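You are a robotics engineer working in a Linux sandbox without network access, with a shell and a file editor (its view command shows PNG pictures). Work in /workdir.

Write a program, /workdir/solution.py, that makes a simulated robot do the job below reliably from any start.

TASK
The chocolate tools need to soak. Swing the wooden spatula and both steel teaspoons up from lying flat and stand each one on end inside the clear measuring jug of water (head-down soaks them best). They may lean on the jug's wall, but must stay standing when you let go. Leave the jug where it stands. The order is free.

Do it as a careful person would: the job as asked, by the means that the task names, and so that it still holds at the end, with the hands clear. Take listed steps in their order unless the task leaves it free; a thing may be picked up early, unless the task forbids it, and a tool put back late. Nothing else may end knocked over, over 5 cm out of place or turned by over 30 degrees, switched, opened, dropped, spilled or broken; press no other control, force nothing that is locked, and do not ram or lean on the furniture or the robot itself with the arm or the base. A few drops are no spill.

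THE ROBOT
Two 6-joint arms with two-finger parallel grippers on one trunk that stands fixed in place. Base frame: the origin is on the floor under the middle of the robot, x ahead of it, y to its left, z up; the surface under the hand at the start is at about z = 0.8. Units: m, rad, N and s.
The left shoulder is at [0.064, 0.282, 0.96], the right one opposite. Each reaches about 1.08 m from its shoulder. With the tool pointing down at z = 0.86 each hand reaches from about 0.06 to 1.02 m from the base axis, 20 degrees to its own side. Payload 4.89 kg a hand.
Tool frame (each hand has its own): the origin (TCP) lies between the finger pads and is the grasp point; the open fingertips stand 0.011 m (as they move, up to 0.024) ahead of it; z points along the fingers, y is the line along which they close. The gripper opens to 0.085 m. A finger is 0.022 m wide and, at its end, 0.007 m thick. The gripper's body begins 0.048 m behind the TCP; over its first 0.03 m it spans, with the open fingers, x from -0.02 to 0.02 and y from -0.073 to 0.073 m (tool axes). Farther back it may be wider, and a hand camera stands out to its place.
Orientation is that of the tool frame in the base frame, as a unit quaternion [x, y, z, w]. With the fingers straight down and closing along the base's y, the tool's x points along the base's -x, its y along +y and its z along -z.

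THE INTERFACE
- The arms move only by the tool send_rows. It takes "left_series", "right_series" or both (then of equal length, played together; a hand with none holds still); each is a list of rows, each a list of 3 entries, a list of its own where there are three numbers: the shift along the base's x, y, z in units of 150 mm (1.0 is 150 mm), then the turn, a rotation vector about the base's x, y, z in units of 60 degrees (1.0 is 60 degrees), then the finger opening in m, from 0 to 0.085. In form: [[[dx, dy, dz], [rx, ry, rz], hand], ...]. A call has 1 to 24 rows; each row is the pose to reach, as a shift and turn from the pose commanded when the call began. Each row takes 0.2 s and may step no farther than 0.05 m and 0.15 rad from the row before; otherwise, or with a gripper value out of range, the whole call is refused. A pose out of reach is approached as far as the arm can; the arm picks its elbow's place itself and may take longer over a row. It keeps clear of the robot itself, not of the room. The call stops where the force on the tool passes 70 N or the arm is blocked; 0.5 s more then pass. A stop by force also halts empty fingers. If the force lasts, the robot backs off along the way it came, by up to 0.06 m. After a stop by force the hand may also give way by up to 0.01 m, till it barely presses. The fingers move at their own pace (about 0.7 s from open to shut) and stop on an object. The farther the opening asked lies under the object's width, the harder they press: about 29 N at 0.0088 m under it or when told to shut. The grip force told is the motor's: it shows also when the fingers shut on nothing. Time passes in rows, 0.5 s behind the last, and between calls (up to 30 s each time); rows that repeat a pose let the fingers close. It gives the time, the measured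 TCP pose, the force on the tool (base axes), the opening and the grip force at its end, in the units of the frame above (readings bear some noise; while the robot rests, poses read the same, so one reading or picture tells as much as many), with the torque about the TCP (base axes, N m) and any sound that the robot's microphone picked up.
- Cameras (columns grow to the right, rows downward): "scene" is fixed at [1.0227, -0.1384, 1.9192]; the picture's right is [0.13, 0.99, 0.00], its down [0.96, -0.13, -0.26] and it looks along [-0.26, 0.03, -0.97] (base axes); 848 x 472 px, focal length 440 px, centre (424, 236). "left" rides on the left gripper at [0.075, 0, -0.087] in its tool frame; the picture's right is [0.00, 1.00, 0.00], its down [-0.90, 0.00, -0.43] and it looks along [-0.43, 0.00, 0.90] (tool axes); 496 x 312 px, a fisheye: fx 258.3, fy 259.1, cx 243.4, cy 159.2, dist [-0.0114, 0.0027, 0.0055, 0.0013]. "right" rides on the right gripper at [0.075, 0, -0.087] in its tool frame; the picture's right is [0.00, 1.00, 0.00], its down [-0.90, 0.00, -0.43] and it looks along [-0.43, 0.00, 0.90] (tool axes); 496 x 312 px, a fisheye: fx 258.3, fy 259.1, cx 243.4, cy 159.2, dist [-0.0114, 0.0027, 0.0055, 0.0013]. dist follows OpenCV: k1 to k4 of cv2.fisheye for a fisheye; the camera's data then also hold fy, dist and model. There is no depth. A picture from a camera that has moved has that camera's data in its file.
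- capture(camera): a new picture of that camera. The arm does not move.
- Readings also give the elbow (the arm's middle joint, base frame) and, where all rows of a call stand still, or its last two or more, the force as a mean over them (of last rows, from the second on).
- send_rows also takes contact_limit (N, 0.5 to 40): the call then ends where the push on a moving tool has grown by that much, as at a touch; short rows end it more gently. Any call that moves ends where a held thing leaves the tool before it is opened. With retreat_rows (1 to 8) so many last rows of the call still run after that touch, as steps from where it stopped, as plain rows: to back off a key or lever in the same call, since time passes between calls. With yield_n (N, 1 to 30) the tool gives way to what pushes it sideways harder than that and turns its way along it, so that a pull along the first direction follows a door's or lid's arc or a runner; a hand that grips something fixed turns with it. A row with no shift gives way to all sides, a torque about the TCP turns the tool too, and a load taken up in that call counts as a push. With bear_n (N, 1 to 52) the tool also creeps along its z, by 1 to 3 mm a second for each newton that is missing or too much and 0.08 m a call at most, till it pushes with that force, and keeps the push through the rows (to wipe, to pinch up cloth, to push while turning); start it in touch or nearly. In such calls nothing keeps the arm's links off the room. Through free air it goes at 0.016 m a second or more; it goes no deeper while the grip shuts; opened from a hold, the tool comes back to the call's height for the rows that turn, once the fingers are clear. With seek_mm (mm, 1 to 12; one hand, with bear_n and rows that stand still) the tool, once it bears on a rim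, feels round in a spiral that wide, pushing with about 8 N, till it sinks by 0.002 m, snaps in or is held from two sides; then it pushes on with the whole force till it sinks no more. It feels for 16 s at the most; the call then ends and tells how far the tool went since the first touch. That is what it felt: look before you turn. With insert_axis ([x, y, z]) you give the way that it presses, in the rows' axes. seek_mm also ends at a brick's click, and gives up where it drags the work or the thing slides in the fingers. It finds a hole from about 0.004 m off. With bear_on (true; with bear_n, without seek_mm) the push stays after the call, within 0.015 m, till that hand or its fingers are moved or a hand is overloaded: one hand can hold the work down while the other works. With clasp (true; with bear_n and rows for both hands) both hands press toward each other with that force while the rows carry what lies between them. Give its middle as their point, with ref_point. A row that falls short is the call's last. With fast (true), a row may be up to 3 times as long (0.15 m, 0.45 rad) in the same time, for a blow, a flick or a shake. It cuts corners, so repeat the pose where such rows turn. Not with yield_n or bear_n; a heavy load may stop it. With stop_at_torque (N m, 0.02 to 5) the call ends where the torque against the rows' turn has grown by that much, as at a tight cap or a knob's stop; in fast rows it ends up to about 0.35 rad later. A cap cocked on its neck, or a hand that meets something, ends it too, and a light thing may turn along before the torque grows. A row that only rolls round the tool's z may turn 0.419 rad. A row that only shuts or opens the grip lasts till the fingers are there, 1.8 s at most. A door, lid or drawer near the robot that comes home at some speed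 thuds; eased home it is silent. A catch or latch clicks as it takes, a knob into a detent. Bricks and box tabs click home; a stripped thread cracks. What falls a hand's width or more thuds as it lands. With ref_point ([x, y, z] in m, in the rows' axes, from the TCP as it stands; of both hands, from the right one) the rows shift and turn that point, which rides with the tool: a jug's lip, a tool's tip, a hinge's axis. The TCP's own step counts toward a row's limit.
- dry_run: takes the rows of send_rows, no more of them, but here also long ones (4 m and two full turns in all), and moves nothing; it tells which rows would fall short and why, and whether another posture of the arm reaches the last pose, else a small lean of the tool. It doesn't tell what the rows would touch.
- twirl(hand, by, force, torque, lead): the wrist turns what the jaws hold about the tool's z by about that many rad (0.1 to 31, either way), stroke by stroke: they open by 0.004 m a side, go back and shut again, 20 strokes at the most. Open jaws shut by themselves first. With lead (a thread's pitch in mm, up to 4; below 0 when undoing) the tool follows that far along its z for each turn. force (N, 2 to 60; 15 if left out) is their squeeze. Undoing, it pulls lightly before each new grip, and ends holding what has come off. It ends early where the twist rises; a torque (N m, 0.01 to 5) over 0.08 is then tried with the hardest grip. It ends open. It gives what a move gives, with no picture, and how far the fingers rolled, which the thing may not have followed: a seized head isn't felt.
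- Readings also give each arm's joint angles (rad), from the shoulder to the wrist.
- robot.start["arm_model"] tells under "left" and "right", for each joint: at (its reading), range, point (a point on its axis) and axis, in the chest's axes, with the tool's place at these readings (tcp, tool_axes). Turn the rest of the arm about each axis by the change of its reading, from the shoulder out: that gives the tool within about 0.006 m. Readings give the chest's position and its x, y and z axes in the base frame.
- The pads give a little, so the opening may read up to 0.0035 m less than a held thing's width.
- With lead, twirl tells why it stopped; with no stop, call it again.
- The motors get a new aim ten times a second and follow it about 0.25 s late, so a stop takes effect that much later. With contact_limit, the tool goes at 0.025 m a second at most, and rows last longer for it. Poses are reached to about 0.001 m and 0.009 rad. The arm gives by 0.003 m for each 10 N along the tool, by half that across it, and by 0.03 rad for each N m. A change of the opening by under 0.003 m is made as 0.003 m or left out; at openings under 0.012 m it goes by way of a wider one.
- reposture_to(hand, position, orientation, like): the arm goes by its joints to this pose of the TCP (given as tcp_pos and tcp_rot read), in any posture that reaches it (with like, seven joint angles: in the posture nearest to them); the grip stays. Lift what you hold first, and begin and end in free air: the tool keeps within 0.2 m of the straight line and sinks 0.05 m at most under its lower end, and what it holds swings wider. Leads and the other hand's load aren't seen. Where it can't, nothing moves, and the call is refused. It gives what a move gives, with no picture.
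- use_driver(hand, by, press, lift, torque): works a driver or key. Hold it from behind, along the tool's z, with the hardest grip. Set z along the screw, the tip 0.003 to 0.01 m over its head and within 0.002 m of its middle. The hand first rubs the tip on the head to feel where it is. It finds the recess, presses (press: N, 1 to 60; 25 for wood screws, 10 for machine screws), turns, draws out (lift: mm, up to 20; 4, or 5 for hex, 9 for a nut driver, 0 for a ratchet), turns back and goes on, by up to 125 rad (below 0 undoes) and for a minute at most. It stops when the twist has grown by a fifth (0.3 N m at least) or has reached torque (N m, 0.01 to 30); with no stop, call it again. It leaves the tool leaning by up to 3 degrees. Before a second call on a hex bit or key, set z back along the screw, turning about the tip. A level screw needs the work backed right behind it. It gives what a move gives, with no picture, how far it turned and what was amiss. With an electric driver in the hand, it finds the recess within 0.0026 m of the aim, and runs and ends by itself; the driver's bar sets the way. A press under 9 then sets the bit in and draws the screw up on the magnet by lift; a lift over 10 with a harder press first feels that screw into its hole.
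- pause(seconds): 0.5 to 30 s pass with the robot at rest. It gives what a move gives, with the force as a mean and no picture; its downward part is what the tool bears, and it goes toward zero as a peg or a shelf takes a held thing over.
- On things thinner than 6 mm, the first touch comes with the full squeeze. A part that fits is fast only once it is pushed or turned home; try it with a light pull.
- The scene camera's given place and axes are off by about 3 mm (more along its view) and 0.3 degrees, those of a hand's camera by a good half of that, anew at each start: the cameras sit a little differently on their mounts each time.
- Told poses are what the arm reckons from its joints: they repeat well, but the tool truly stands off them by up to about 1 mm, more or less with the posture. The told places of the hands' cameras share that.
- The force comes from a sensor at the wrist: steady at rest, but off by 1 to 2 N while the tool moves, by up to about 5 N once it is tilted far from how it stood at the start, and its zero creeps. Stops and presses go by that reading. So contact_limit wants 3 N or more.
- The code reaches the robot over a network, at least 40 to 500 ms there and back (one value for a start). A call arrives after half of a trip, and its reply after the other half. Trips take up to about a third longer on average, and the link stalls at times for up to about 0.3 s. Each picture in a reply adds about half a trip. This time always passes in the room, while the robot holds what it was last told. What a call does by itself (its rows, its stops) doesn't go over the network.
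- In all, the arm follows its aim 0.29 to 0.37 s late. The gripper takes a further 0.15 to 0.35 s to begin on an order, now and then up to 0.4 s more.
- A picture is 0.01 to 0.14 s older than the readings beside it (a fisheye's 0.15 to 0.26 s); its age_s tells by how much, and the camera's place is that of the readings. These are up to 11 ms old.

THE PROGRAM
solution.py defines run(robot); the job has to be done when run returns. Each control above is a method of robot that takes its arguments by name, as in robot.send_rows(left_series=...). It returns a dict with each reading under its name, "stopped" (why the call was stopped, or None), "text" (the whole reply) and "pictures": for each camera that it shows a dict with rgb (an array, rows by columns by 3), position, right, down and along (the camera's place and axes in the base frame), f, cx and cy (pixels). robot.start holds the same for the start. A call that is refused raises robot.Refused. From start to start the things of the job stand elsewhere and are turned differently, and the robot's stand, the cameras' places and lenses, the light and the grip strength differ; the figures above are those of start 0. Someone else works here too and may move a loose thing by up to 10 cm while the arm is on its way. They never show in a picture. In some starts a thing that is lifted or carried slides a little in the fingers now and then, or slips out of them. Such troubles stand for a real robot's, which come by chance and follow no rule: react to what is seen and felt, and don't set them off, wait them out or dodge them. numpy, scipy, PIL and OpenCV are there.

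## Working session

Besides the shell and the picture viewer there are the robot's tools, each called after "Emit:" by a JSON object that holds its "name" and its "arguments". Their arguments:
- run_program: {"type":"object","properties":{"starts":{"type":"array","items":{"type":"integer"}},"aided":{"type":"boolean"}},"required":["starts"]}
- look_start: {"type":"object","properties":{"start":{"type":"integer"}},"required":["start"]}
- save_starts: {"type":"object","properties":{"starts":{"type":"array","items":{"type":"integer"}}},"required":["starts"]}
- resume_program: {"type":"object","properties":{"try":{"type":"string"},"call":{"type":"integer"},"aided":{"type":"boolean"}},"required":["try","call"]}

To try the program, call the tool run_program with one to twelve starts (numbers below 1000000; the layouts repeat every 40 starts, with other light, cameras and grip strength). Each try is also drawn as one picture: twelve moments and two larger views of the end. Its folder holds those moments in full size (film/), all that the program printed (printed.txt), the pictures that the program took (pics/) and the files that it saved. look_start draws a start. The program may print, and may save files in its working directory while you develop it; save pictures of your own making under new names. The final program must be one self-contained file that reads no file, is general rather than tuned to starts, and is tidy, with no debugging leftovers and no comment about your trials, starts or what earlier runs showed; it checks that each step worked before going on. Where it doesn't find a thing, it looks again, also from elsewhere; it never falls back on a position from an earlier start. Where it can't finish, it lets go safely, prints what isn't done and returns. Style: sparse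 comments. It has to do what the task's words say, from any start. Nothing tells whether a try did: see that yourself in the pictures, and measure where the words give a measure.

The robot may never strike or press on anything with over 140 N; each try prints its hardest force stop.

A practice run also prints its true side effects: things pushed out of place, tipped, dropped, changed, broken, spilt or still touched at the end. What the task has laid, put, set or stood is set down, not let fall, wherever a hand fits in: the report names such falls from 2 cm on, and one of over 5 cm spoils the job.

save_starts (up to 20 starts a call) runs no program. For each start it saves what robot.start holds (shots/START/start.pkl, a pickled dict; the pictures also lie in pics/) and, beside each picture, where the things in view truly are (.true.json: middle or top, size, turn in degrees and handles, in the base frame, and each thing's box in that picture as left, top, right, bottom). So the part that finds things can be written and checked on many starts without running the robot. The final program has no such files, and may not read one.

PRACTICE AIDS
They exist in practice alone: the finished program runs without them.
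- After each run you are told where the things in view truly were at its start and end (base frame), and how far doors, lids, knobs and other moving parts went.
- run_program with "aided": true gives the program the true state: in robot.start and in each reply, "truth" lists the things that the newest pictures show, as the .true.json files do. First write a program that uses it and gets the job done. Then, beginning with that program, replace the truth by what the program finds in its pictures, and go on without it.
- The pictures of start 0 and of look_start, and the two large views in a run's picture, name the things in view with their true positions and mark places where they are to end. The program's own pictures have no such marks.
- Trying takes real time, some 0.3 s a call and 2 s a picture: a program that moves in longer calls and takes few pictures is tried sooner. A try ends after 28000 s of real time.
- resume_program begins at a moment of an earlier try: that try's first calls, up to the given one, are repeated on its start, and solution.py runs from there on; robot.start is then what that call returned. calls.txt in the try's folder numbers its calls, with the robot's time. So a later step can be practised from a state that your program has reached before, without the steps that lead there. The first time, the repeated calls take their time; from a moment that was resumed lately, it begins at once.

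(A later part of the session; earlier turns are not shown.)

View /workdir/dev/z2.png

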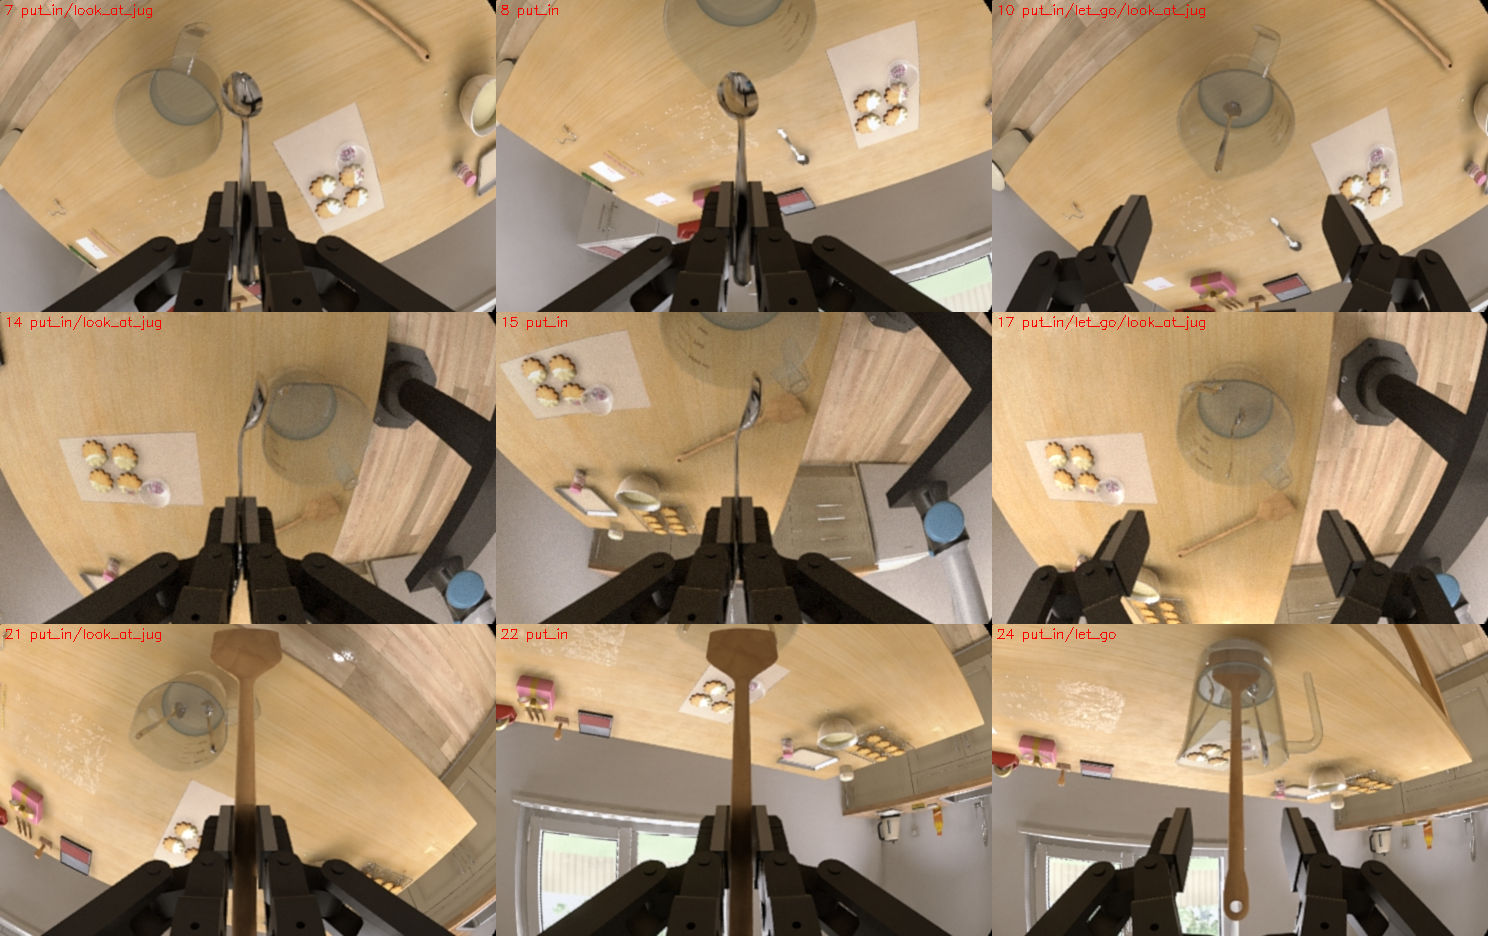

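View /workdir/dev/z.png

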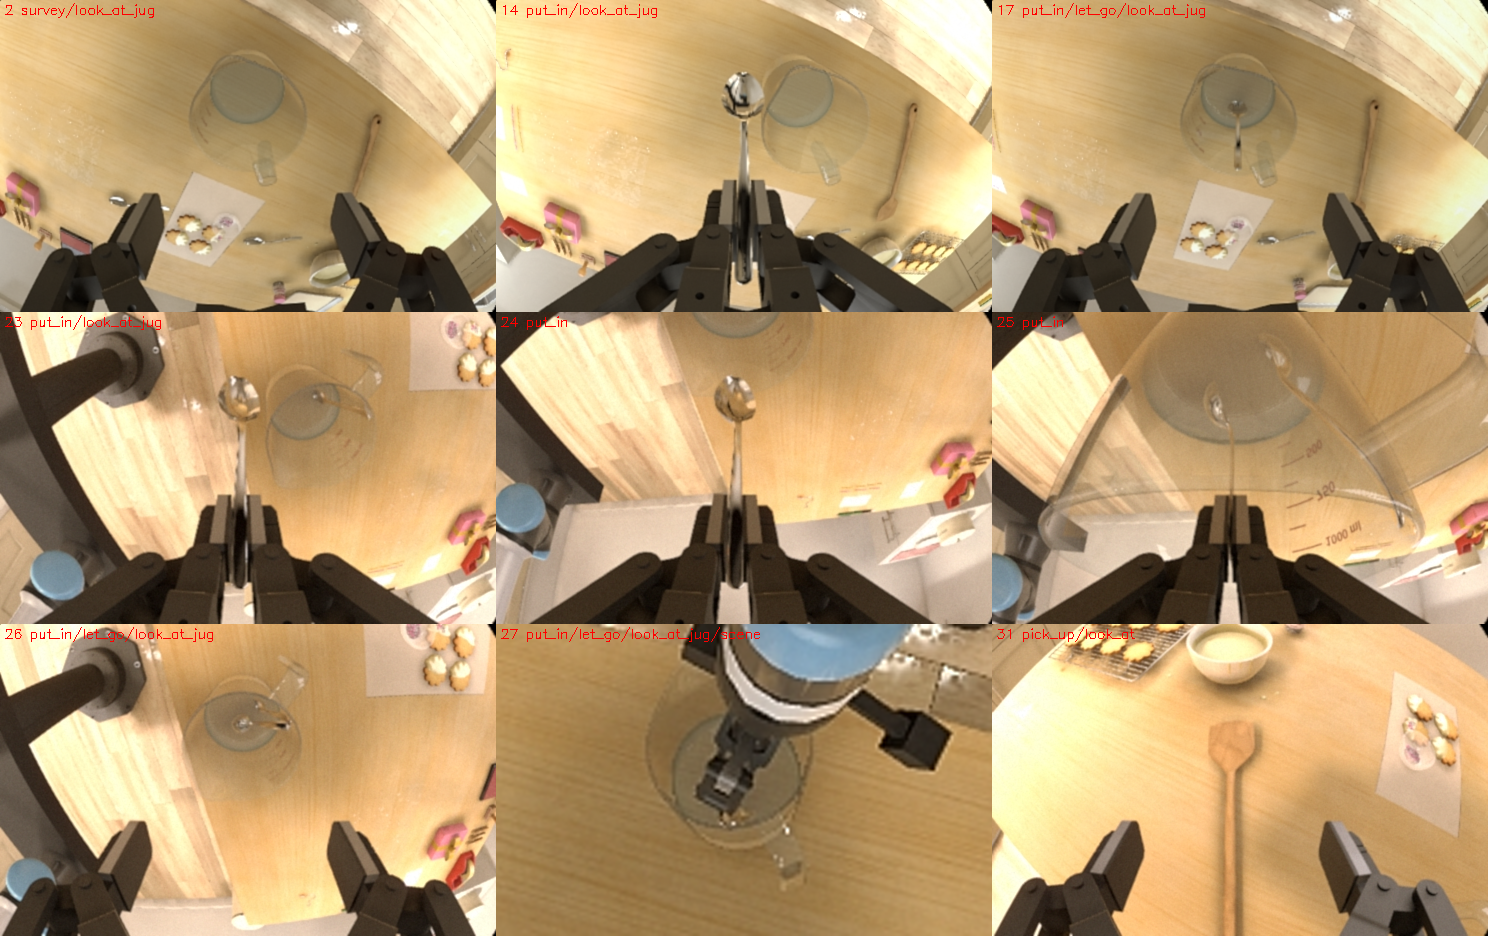

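```bash
cd /workdir/dev && cat build.sh && wc -l src/*.py && cat src/a_head.py src/b_see.py
```

```text
#!/bin/bash
cd /workdir/dev
if [ "$1" = final ]; then cat src/[a-y]_*.py > ../solution.py; else cat src/[a-z]_*.py > ../solution.py; fi
python -m py_compile ../solution.py && wc -l ../solution.py
  112 src/a_head.py
  220 src/b_see.py
  188 src/c_arm.py
  267 src/d_plan.py
  221 src/e_job.py
  116 src/z_debug.py
 1124 total
"""Stand the wooden spatula and both teaspoons head-down in the measuring jug.

Each tool is pinched by its handle with the hand leaning toward the head, swung upright and
lowered until it touches the jug's floor. A tool that cannot be pinched that way where it
lies is first laid on a bare spot nearer the robot.
"""
from dataclasses import dataclass
from functools import cache
from itertools import product

import cv2
import numpy as np
from scipy import ndimage
from scipy.spatial.transform import Rotation

UP = np.array([0.0, 0.0, 1.0])
TABLE = 0.8
COMPASS = np.radians(np.arange(0, 360, 3))

JUG_FLOOR, JUG_WATER, JUG_RIM = TABLE + 0.006, TABLE + 0.05, TABLE + 0.145
BASE_RADIUS, WATER_RADIUS, RIM_RADIUS = 0.047, 0.049, 0.0595


def heading(angle):
    angle = np.asarray(angle, float)
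    return np.stack([np.cos(angle), np.sin(angle), np.zeros_like(angle)], -1)


def wrap(angle):
    return (angle + np.pi) % (2 * np.pi) - np.pi


def grid(*axes):
    return np.array(list(product(*axes)), float)


def span(half, step):
    return np.arange(-round(half / step), round(half / step) + 1) * step


def level_axes(yaw):
    along = heading(yaw)
    return np.stack([along, np.cross(UP, along), np.broadcast_to(UP, along.shape)], -1)


def carried(position, axes, points):
    """Points of a moving frame, for any number of its poses."""
    return np.asarray(position)[..., None, :] + points @ np.swapaxes(axes, -1, -2)


class Shape:
    """A flat-lying tool: half width and height along its axis, with the head toward +x."""

    def __init__(self, name, colour, trust, profile, parts):
        self.name, self.colour, self.trust, self.parts = name, colour, trust, parts
        self.stations, self.widths, self.heights = np.array(profile).T / 1000
        self.end = self.stations[-1]
        self.tip = np.array([self.end, 0, self.heights[-1]])
        along = np.linspace(-self.end, self.end, round(2 * self.end / 0.01) + 1)
        self.points = np.array([[u, side * self.width(u), self.height(u)] for u in along for side in (-1, 1)])

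    def width(self, u):
        return np.interp(u, self.stations, self.widths)

    def height(self, u):
        return np.interp(u, self.stations, self.heights)

    def outline(self, start=-1, stop=1):
        """Evenly spaced points round the tool's edge, the edge's direction at each, and points just outside."""
        side = np.column_stack([self.stations, self.widths])
        corners = np.vstack([side, side[::-1] * [1, -1], side[:1]])
        way = np.concatenate([[0], np.cumsum(np.linalg.norm(np.diff(corners, axis=0), axis=1))])
        marks = np.linspace(0, way[-1], 160, endpoint=False)
        u, v = (np.interp(marks, way, c) for c in corners.T)
        angles = np.arctan2(np.roll(v, -1) - np.roll(v, 1), np.roll(u, -1) - np.roll(u, 1))
        keep = (u >= start) & (u < stop)
        points = np.column_stack([u, v, self.height(u)])[keep]
        return points, angles[keep], points + 0.016 * heading(angles[keep] + np.pi / 2)

    def patch(self, start, stop, blur):
        """Points on and around a stretch of the tool, and how far the tool covers each."""
        reach = self.width(np.linspace(start, stop, 20)).max() + 0.008
        u, v = grid(np.linspace(start, stop, 28), np.linspace(-reach, reach, 19)).T
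        inside = np.minimum(self.width(u) - np.abs(v), self.end - np.abs(u))
        return np.column_stack([u, v, self.height(u)]), np.clip(0.5 + inside / blur, 0, 1)


SPOON = Shape("teaspoon", "steel", 0.6,
              [(-70, 2, 2), (-66, 4.5, 2), (-55, 4.6, 1), (-45, 4.4, 2), (-30, 3.7, 4.5), (-10, 2.7, 9),
               (10, 2, 12), (22, 2.3, 13), (27, 8, 12), (35, 13, 11), (45, 14.5, 11), (57, 12.5, 11),
               (66, 7, 11), (70, 1, 11)],
              [(-0.088, -0.035), (-0.035, 0.02), (0.018, 0.08)])
SPATULA = Shape("spatula", "red", 0.25,
                [(-148.5, 2, 7), (-143, 6.5, 7), (-135, 7.5, 7), (-125, 6.5, 7), (-115, 5, 6), (70, 5, 6),
                 (78, 7, 6), (100, 26, 6), (110, 28, 6), (143, 26, 6), (148.5, 15, 6)],
                [(-0.162, -0.06), (-0.06, 0.07), (0.07, 0.162)])


@dataclass
class Lying:
    shape: Shape
    position: np.ndarray
    yaw: float
    score: float = 1.0


@dataclass
class Jug:
    position: np.ndarray
    yaw: float
    score: float = 1.0


# ---------------------------------------------------------------- seeing

def project(picture, points):
    """Pixel coordinates of base-frame points."""
    d = (points - picture["position"]) @ np.array([picture["right"], picture["down"], picture["along"]]).T
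    if picture.get("model") == "fisheye":
        off = np.hypot(d[..., 0], d[..., 1]) + 1e-9
        angle = np.arctan2(off, d[..., 2])
        scale = angle * np.polyval([*picture["dist"][::-1], 1], angle ** 2) / off
    else:
        scale = 1 / np.maximum(d[..., 2], 1e-3)
    return np.stack([picture["cx"] - 0.5 + picture["f"] * scale * d[..., 0],
                     picture["cy"] - 0.5 + picture.get("fy", picture["f"]) * scale * d[..., 1]], -1)


def pixels(image, uv, outside=0):
    uv = uv.astype(np.float32)
    return cv2.remap(image, uv[..., 0], uv[..., 1], cv2.INTER_LINEAR, borderValue=outside)


def silhouette(picture, centres, radii):
    """The pixels that these balls cover."""
    mask = np.zeros(picture["rgb"].shape[:2], np.uint8)
    depths = (centres - picture["position"]) @ np.array(picture["along"])
    for pixel, depth, radius in zip(project(picture, centres), depths, radii):
        if depth > 1.3 * radius:
            cv2.circle(mask, tuple(int(c) for c in pixel), int(picture["f"] * radius / depth) + 2, 1, -1)
    return mask > 0


def correlation(values, model, shrink=0.01):
    """Row-wise correlation with a model over the values that are not NaN, shrunk where they vary little."""
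    seen = np.isfinite(values)
    count = np.maximum(seen.sum(-1, keepdims=True), 1)
    a = np.where(seen, values - np.nansum(values, -1, keepdims=True) / count, 0)
    b = seen * (model - (seen * model).sum(-1, keepdims=True) / count)
    spread = np.sqrt(((a * a).sum(-1) + shrink * count[..., 0]) * ((b * b).sum(-1) + 1e-6))
    return (a * b).sum(-1) / spread


def climb(score, start, steps, rounds):
    """Pattern search with shrinking steps."""
    best, steps = np.array(start, float), np.array(steps, float)
    pattern = grid(*[(-1, -0.5, 0, 0.5, 1)] * len(best))
    for _ in range(rounds):
        trials = best + pattern * steps
        values = score(trials)
        best, steps = trials[values.argmax()], steps * 0.6
    return best, values.max()


def channels(rgb):
    """Lightness, yellowness and redness."""
    r, g, b = np.moveaxis(np.log(rgb.astype(np.float32) + 8), -1, 0)
    return np.array([(r + g + b) / 3, (r + g) / 2 - b, r - g - 0.25 * (g - b)])


class TopView:
    """A picture laid flat on the table, with maps of its edges and of how it differs from bare wood."""

    def __init__(self, picture, low, high, cell, hidden=None):
        self.camera, self.low, self.cell = np.array(picture["position"]), np.array(low[:2], float), cell
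        x, y = np.meshgrid(np.arange(low[0], high[0], cell), np.arange(low[1], high[1], cell), indexing="ij")
        self.places = np.stack([x, y, np.full_like(x, TABLE)], -1)
        self.pixel = max(cell, np.linalg.norm(self.places.mean((0, 1)) - self.camera) / picture["f"])
        uv = project(picture, self.places)
        shown = np.ones(picture["rgb"].shape[:2], np.float32) if hidden is None else np.float32(~hidden)
        self.seen = ndimage.binary_erosion(pixels(shown, uv) > 0.99, iterations=3)
        self.rgb = pixels(picture["rgb"], uv)
        self.colour = channels(self.rgb)
        wood = channels(self.background(0.11))
        self.light, self.yellow, self.red = self.colour - wood
        steel = np.maximum(-self.yellow / np.maximum(wood[1], 0.12), -1.1 * self.light - 0.15)
        self.maps = {"steel": self.masked(np.clip(steel, 0, 0.9)), "red": self.masked(np.clip(12 * self.red, -0.6, 1.2))}
        self.edges = self.edge_field()
        self.busy = np.float32(np.clip(3 * np.maximum(np.abs(self.yellow), 0.4 * np.abs(self.light)) - 0.2, 0, 1) * self.seen)

    def masked(self, values):
        return np.where(self.seen, values, np.nan).astype(np.float32)

    def smooth(self, values, size):
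        return cv2.GaussianBlur(np.nan_to_num(values), (0, 0), size / self.cell)

    def background(self, size):
        step = max(1, round(size / self.cell / 30))
        small = self.rgb[::step, ::step].copy()
        seen = self.seen[::step, ::step]
        if seen.any():
            small[~seen] = np.median(small[seen], 0)
        return cv2.resize(cv2.medianBlur(small, round(size / self.cell / step) | 1), self.rgb.shape[1::-1])

    def edge_field(self):
        """Cosine and sine of twice the edge direction, faded where there is only grain."""
        gx, gy = np.gradient([weight * self.smooth(c, 0.5 * self.pixel)
                              for weight, c in zip((1, 1, 2), self.colour)], axis=(1, 2))
        xx, yy, xy = (self.smooth((a * b).sum(0), 0.6 * self.pixel) for a, b in ((gx, gx), (gy, gy), (gx, gy)))
        grain = np.percentile((xx + yy)[self.seen], 25) if self.seen.any() else 1.0
        return np.array([yy - xx, -2 * xy]) / (xx + yy + 5 * grain + 1e-12) * self.seen

    def on_table(self, points):
        """Where the camera sees these points against the table."""
        ray = points - self.camera
        return self.camera[:2] + ray[..., :2] * (TABLE - self.camera[2]) / np.minimum(ray[..., 2:], -1e-3)

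    def at(self, values, points, outside=np.nan):
        cells = ((self.on_table(points) - self.low) / self.cell)[..., ::-1]
        return pixels(values, cells.reshape(-1, cells.shape[-2], 2), outside).reshape(cells.shape[:-1])

    def edge_match(self, points, angles):
        cos, sin = (self.at(field.astype(np.float32), points, 0) for field in self.edges)
        return (cos * np.cos(2 * angles) + sin * np.sin(2 * angles)).mean(-1)

    def outline_search(self, points, angles, beside, yaws, count):
        """The best poses (x, y, yaw) of an outline anywhere in the view."""
        level, step = points[:, 2].mean(), round(0.004 / self.cell)
        scale = (self.camera[2] - TABLE) / (self.camera[2] - TABLE - level)
        fields = [self.smooth(field, 0.002)[::step, ::step].astype(np.float32) for field in self.edges]
        weights = np.concatenate([1.5 - np.cos(angles) ** 8, 0.7 * (np.cos(angles) ** 8 - 1.5)])
        points, angles = np.vstack([points, beside]), np.tile(angles, 2)
        half = int(np.linalg.norm(points[:, :2], axis=1).max() * scale / (step * self.cell)) + 2
        best, best_yaw = np.full(fields[0].shape, -np.inf), np.zeros(fields[0].shape)
        for yaw in yaws:
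            cells = np.rint((points @ level_axes(yaw).T)[:, :2] * scale / (step * self.cell)).astype(int) + half
            score = 0
            for field, wave in zip(fields, (np.cos, np.sin)):
                kernel = np.zeros((2 * half + 1, 2 * half + 1), np.float32)
                np.add.at(kernel, tuple(cells.T), wave(2 * (angles + yaw)) * weights)
                score = score + cv2.filter2D(field, -1, kernel, borderType=cv2.BORDER_CONSTANT)
            best_yaw[score > best] = yaw
            best = np.maximum(best, score)
        top = best == ndimage.maximum_filter(best, 7)
        order = np.argsort(-best[top])[:count]
        places = self.camera[:2] + (self.places[::step, ::step][top][order, :2] - self.camera[:2]) / scale
        return np.column_stack([places, best_yaw[top][order]])

    def tool_score(self, shape):
        parts = [(shape.outline(*part), shape.patch(*part, 1.7 * self.pixel)) for part in shape.parts]

        def score(poses):
            frames = np.column_stack([poses[:, :2], np.full(len(poses), TABLE)]), level_axes(poses[:, 2])
            each = []
            for (edge, angles, beside), (patch, cover) in parts:
                colours = self.at(self.maps[shape.colour], carried(*frames, patch))
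                share = np.isfinite(colours).mean(-1)
                edges = self.edge_match(carried(*frames, edge), angles + poses[:, 2:]) / np.maximum(share, 0.3)
                match = ((1 - shape.trust) * np.minimum(edges, 1) + shape.trust * correlation(colours, cover)
                         - 0.4 * self.at(self.busy, carried(*frames, beside), 0.3).mean(-1))
                weight = np.minimum(1, 1.6 * share)
                each.append(weight * match + (1 - weight) * (0.0 if len(each) == 2 else 0.3))
            return 0.35 * np.mean(each, 0) + 0.35 * np.min(each, 0) + 0.3 * each[-1]
        return score

    def find_tools(self, shape, count=80):
        """Tools of one shape, the best match first."""
        score = self.tool_score(shape)
        poses = self.outline_search(*shape.outline(), np.arange(0, 2 * np.pi, 0.007 / shape.end), count)
        nudges = grid((0,), (-0.002, 0, 0.002), np.array([-0.0025, 0, 0.0025, np.pi * shape.end]) / shape.end)
        trials = np.array([pose + np.column_stack([nudges[:, 1:2] * heading(pose[2] + np.pi / 2)[:2], nudges[:, 2]])
                           for pose in poses])
        values = np.array([score(trial) for trial in trials])
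        found = []
        for i in np.argsort(-values.max(1))[:8]:
            pose = trials[i, values[i].argmax()]
            pose, value = climb(score, pose, (0.005, 0.005, 0.004 / shape.end), 5)
            found.append(Lying(shape, np.array([*pose[:2], TABLE]), wrap(pose[2]), value))
        found.sort(key=lambda tool: -tool.score)
        return [tool for i, tool in enumerate(found)
                if all(np.linalg.norm(tool.position - other.position) > 0.02 for other in found[:i])]

    def find_jug(self, count=40):
        """Places where the water's edge and the rim both show, greyer inside than out; the best first."""
        angles = np.linspace(0, 2 * np.pi, 90, endpoint=False)
        ring, along = heading(angles), angles + np.pi / 2
        width = max(0.0015, self.pixel)
        grey = self.masked(self.smooth(-self.colour[1] - 0.5 * self.colour[0], width / 2))

        def circle(places, radius, level, full):
            centre = np.column_stack([places, np.full(len(places), level)])[:, None]
            step = self.at(grey, centre + ring * (radius - width)) - self.at(grey, centre + ring * (radius + width))
            return (np.nan_to_num(np.tanh(step / full)).mean(1) + self.edge_match(centre + ring * radius, along)) / 2

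        def score(places):
            water, rim = circle(places, WATER_RADIUS, JUG_WATER, 0.1), circle(places, RIM_RADIUS, JUG_RIM, 0.05)
            return 0.4 * water + 0.2 * rim + 0.4 * np.minimum(water, rim)

        water = ring * WATER_RADIUS + (JUG_WATER - TABLE) * UP
        places = self.outline_search(water, along, water - 0.025 * ring, [0], count)[:, :2]
        found = []
        for place in places[np.argsort(-score(places))[:6]]:
            place, value = climb(score, place, (0.006, 0.006), 5)
            found.append(Jug(np.array([*place, TABLE]), 0.0, value))
        found.sort(key=lambda jug: -jug.score)
        return found

    def handle_votes(self, position):
        """For each direction, how clearly the jug's handle shows there as a bar with two edges."""
        bar = np.array([[r, 0, 0.132] for r in np.arange(0.066, 0.094, 0.002)])
        strip = [carried(position, level_axes(COMPASS), bar + [0, v, 0]) for v in (-0.015, -0.009, 0, 0.009, 0.015)]
        grey = self.masked(self.smooth(-self.colour[1], 0.0025))
        left, middle, right = (self.at(grey, points) for points in strip[::2])
        paler = np.nan_to_num(np.tanh((2 * middle - left - right - 0.7 * np.abs(left - right)) / 0.15)).mean(1)
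        edges = np.minimum(*(self.edge_match(points, COMPASS[:, None]) for points in strip[1::2]))
        return paler + edges

    def front_edge(self, before):
        """The table's near edge: the clearest long step from floor to wood in front of a given x."""
        step = np.diff(self.smooth(self.colour[0] + 2 * self.colour[1], 0.003), axis=0)
        step = np.sort(np.where(self.seen[1:] & self.seen[:-1], np.abs(step), 0), axis=1)
        strength = step[:, step.shape[1] // 2:step.shape[1] * 3 // 4].mean(1)
        x = self.places[1:, 0, 0]
        return x[np.where(x < before - 0.04, strength, -1).argmax()]

    def clutter(self):
        """Places that are not bare wood."""
        light, yellow, red = self.colour - channels(self.background(0.3))
        odd = ((np.abs(self.yellow) > 0.13) | (np.abs(self.light) > 0.22) | (np.abs(self.red) > 0.08)
               | (yellow < -0.2) | (light < -0.5))
        return ndimage.binary_closing(odd & self.seen, iterations=2)
```

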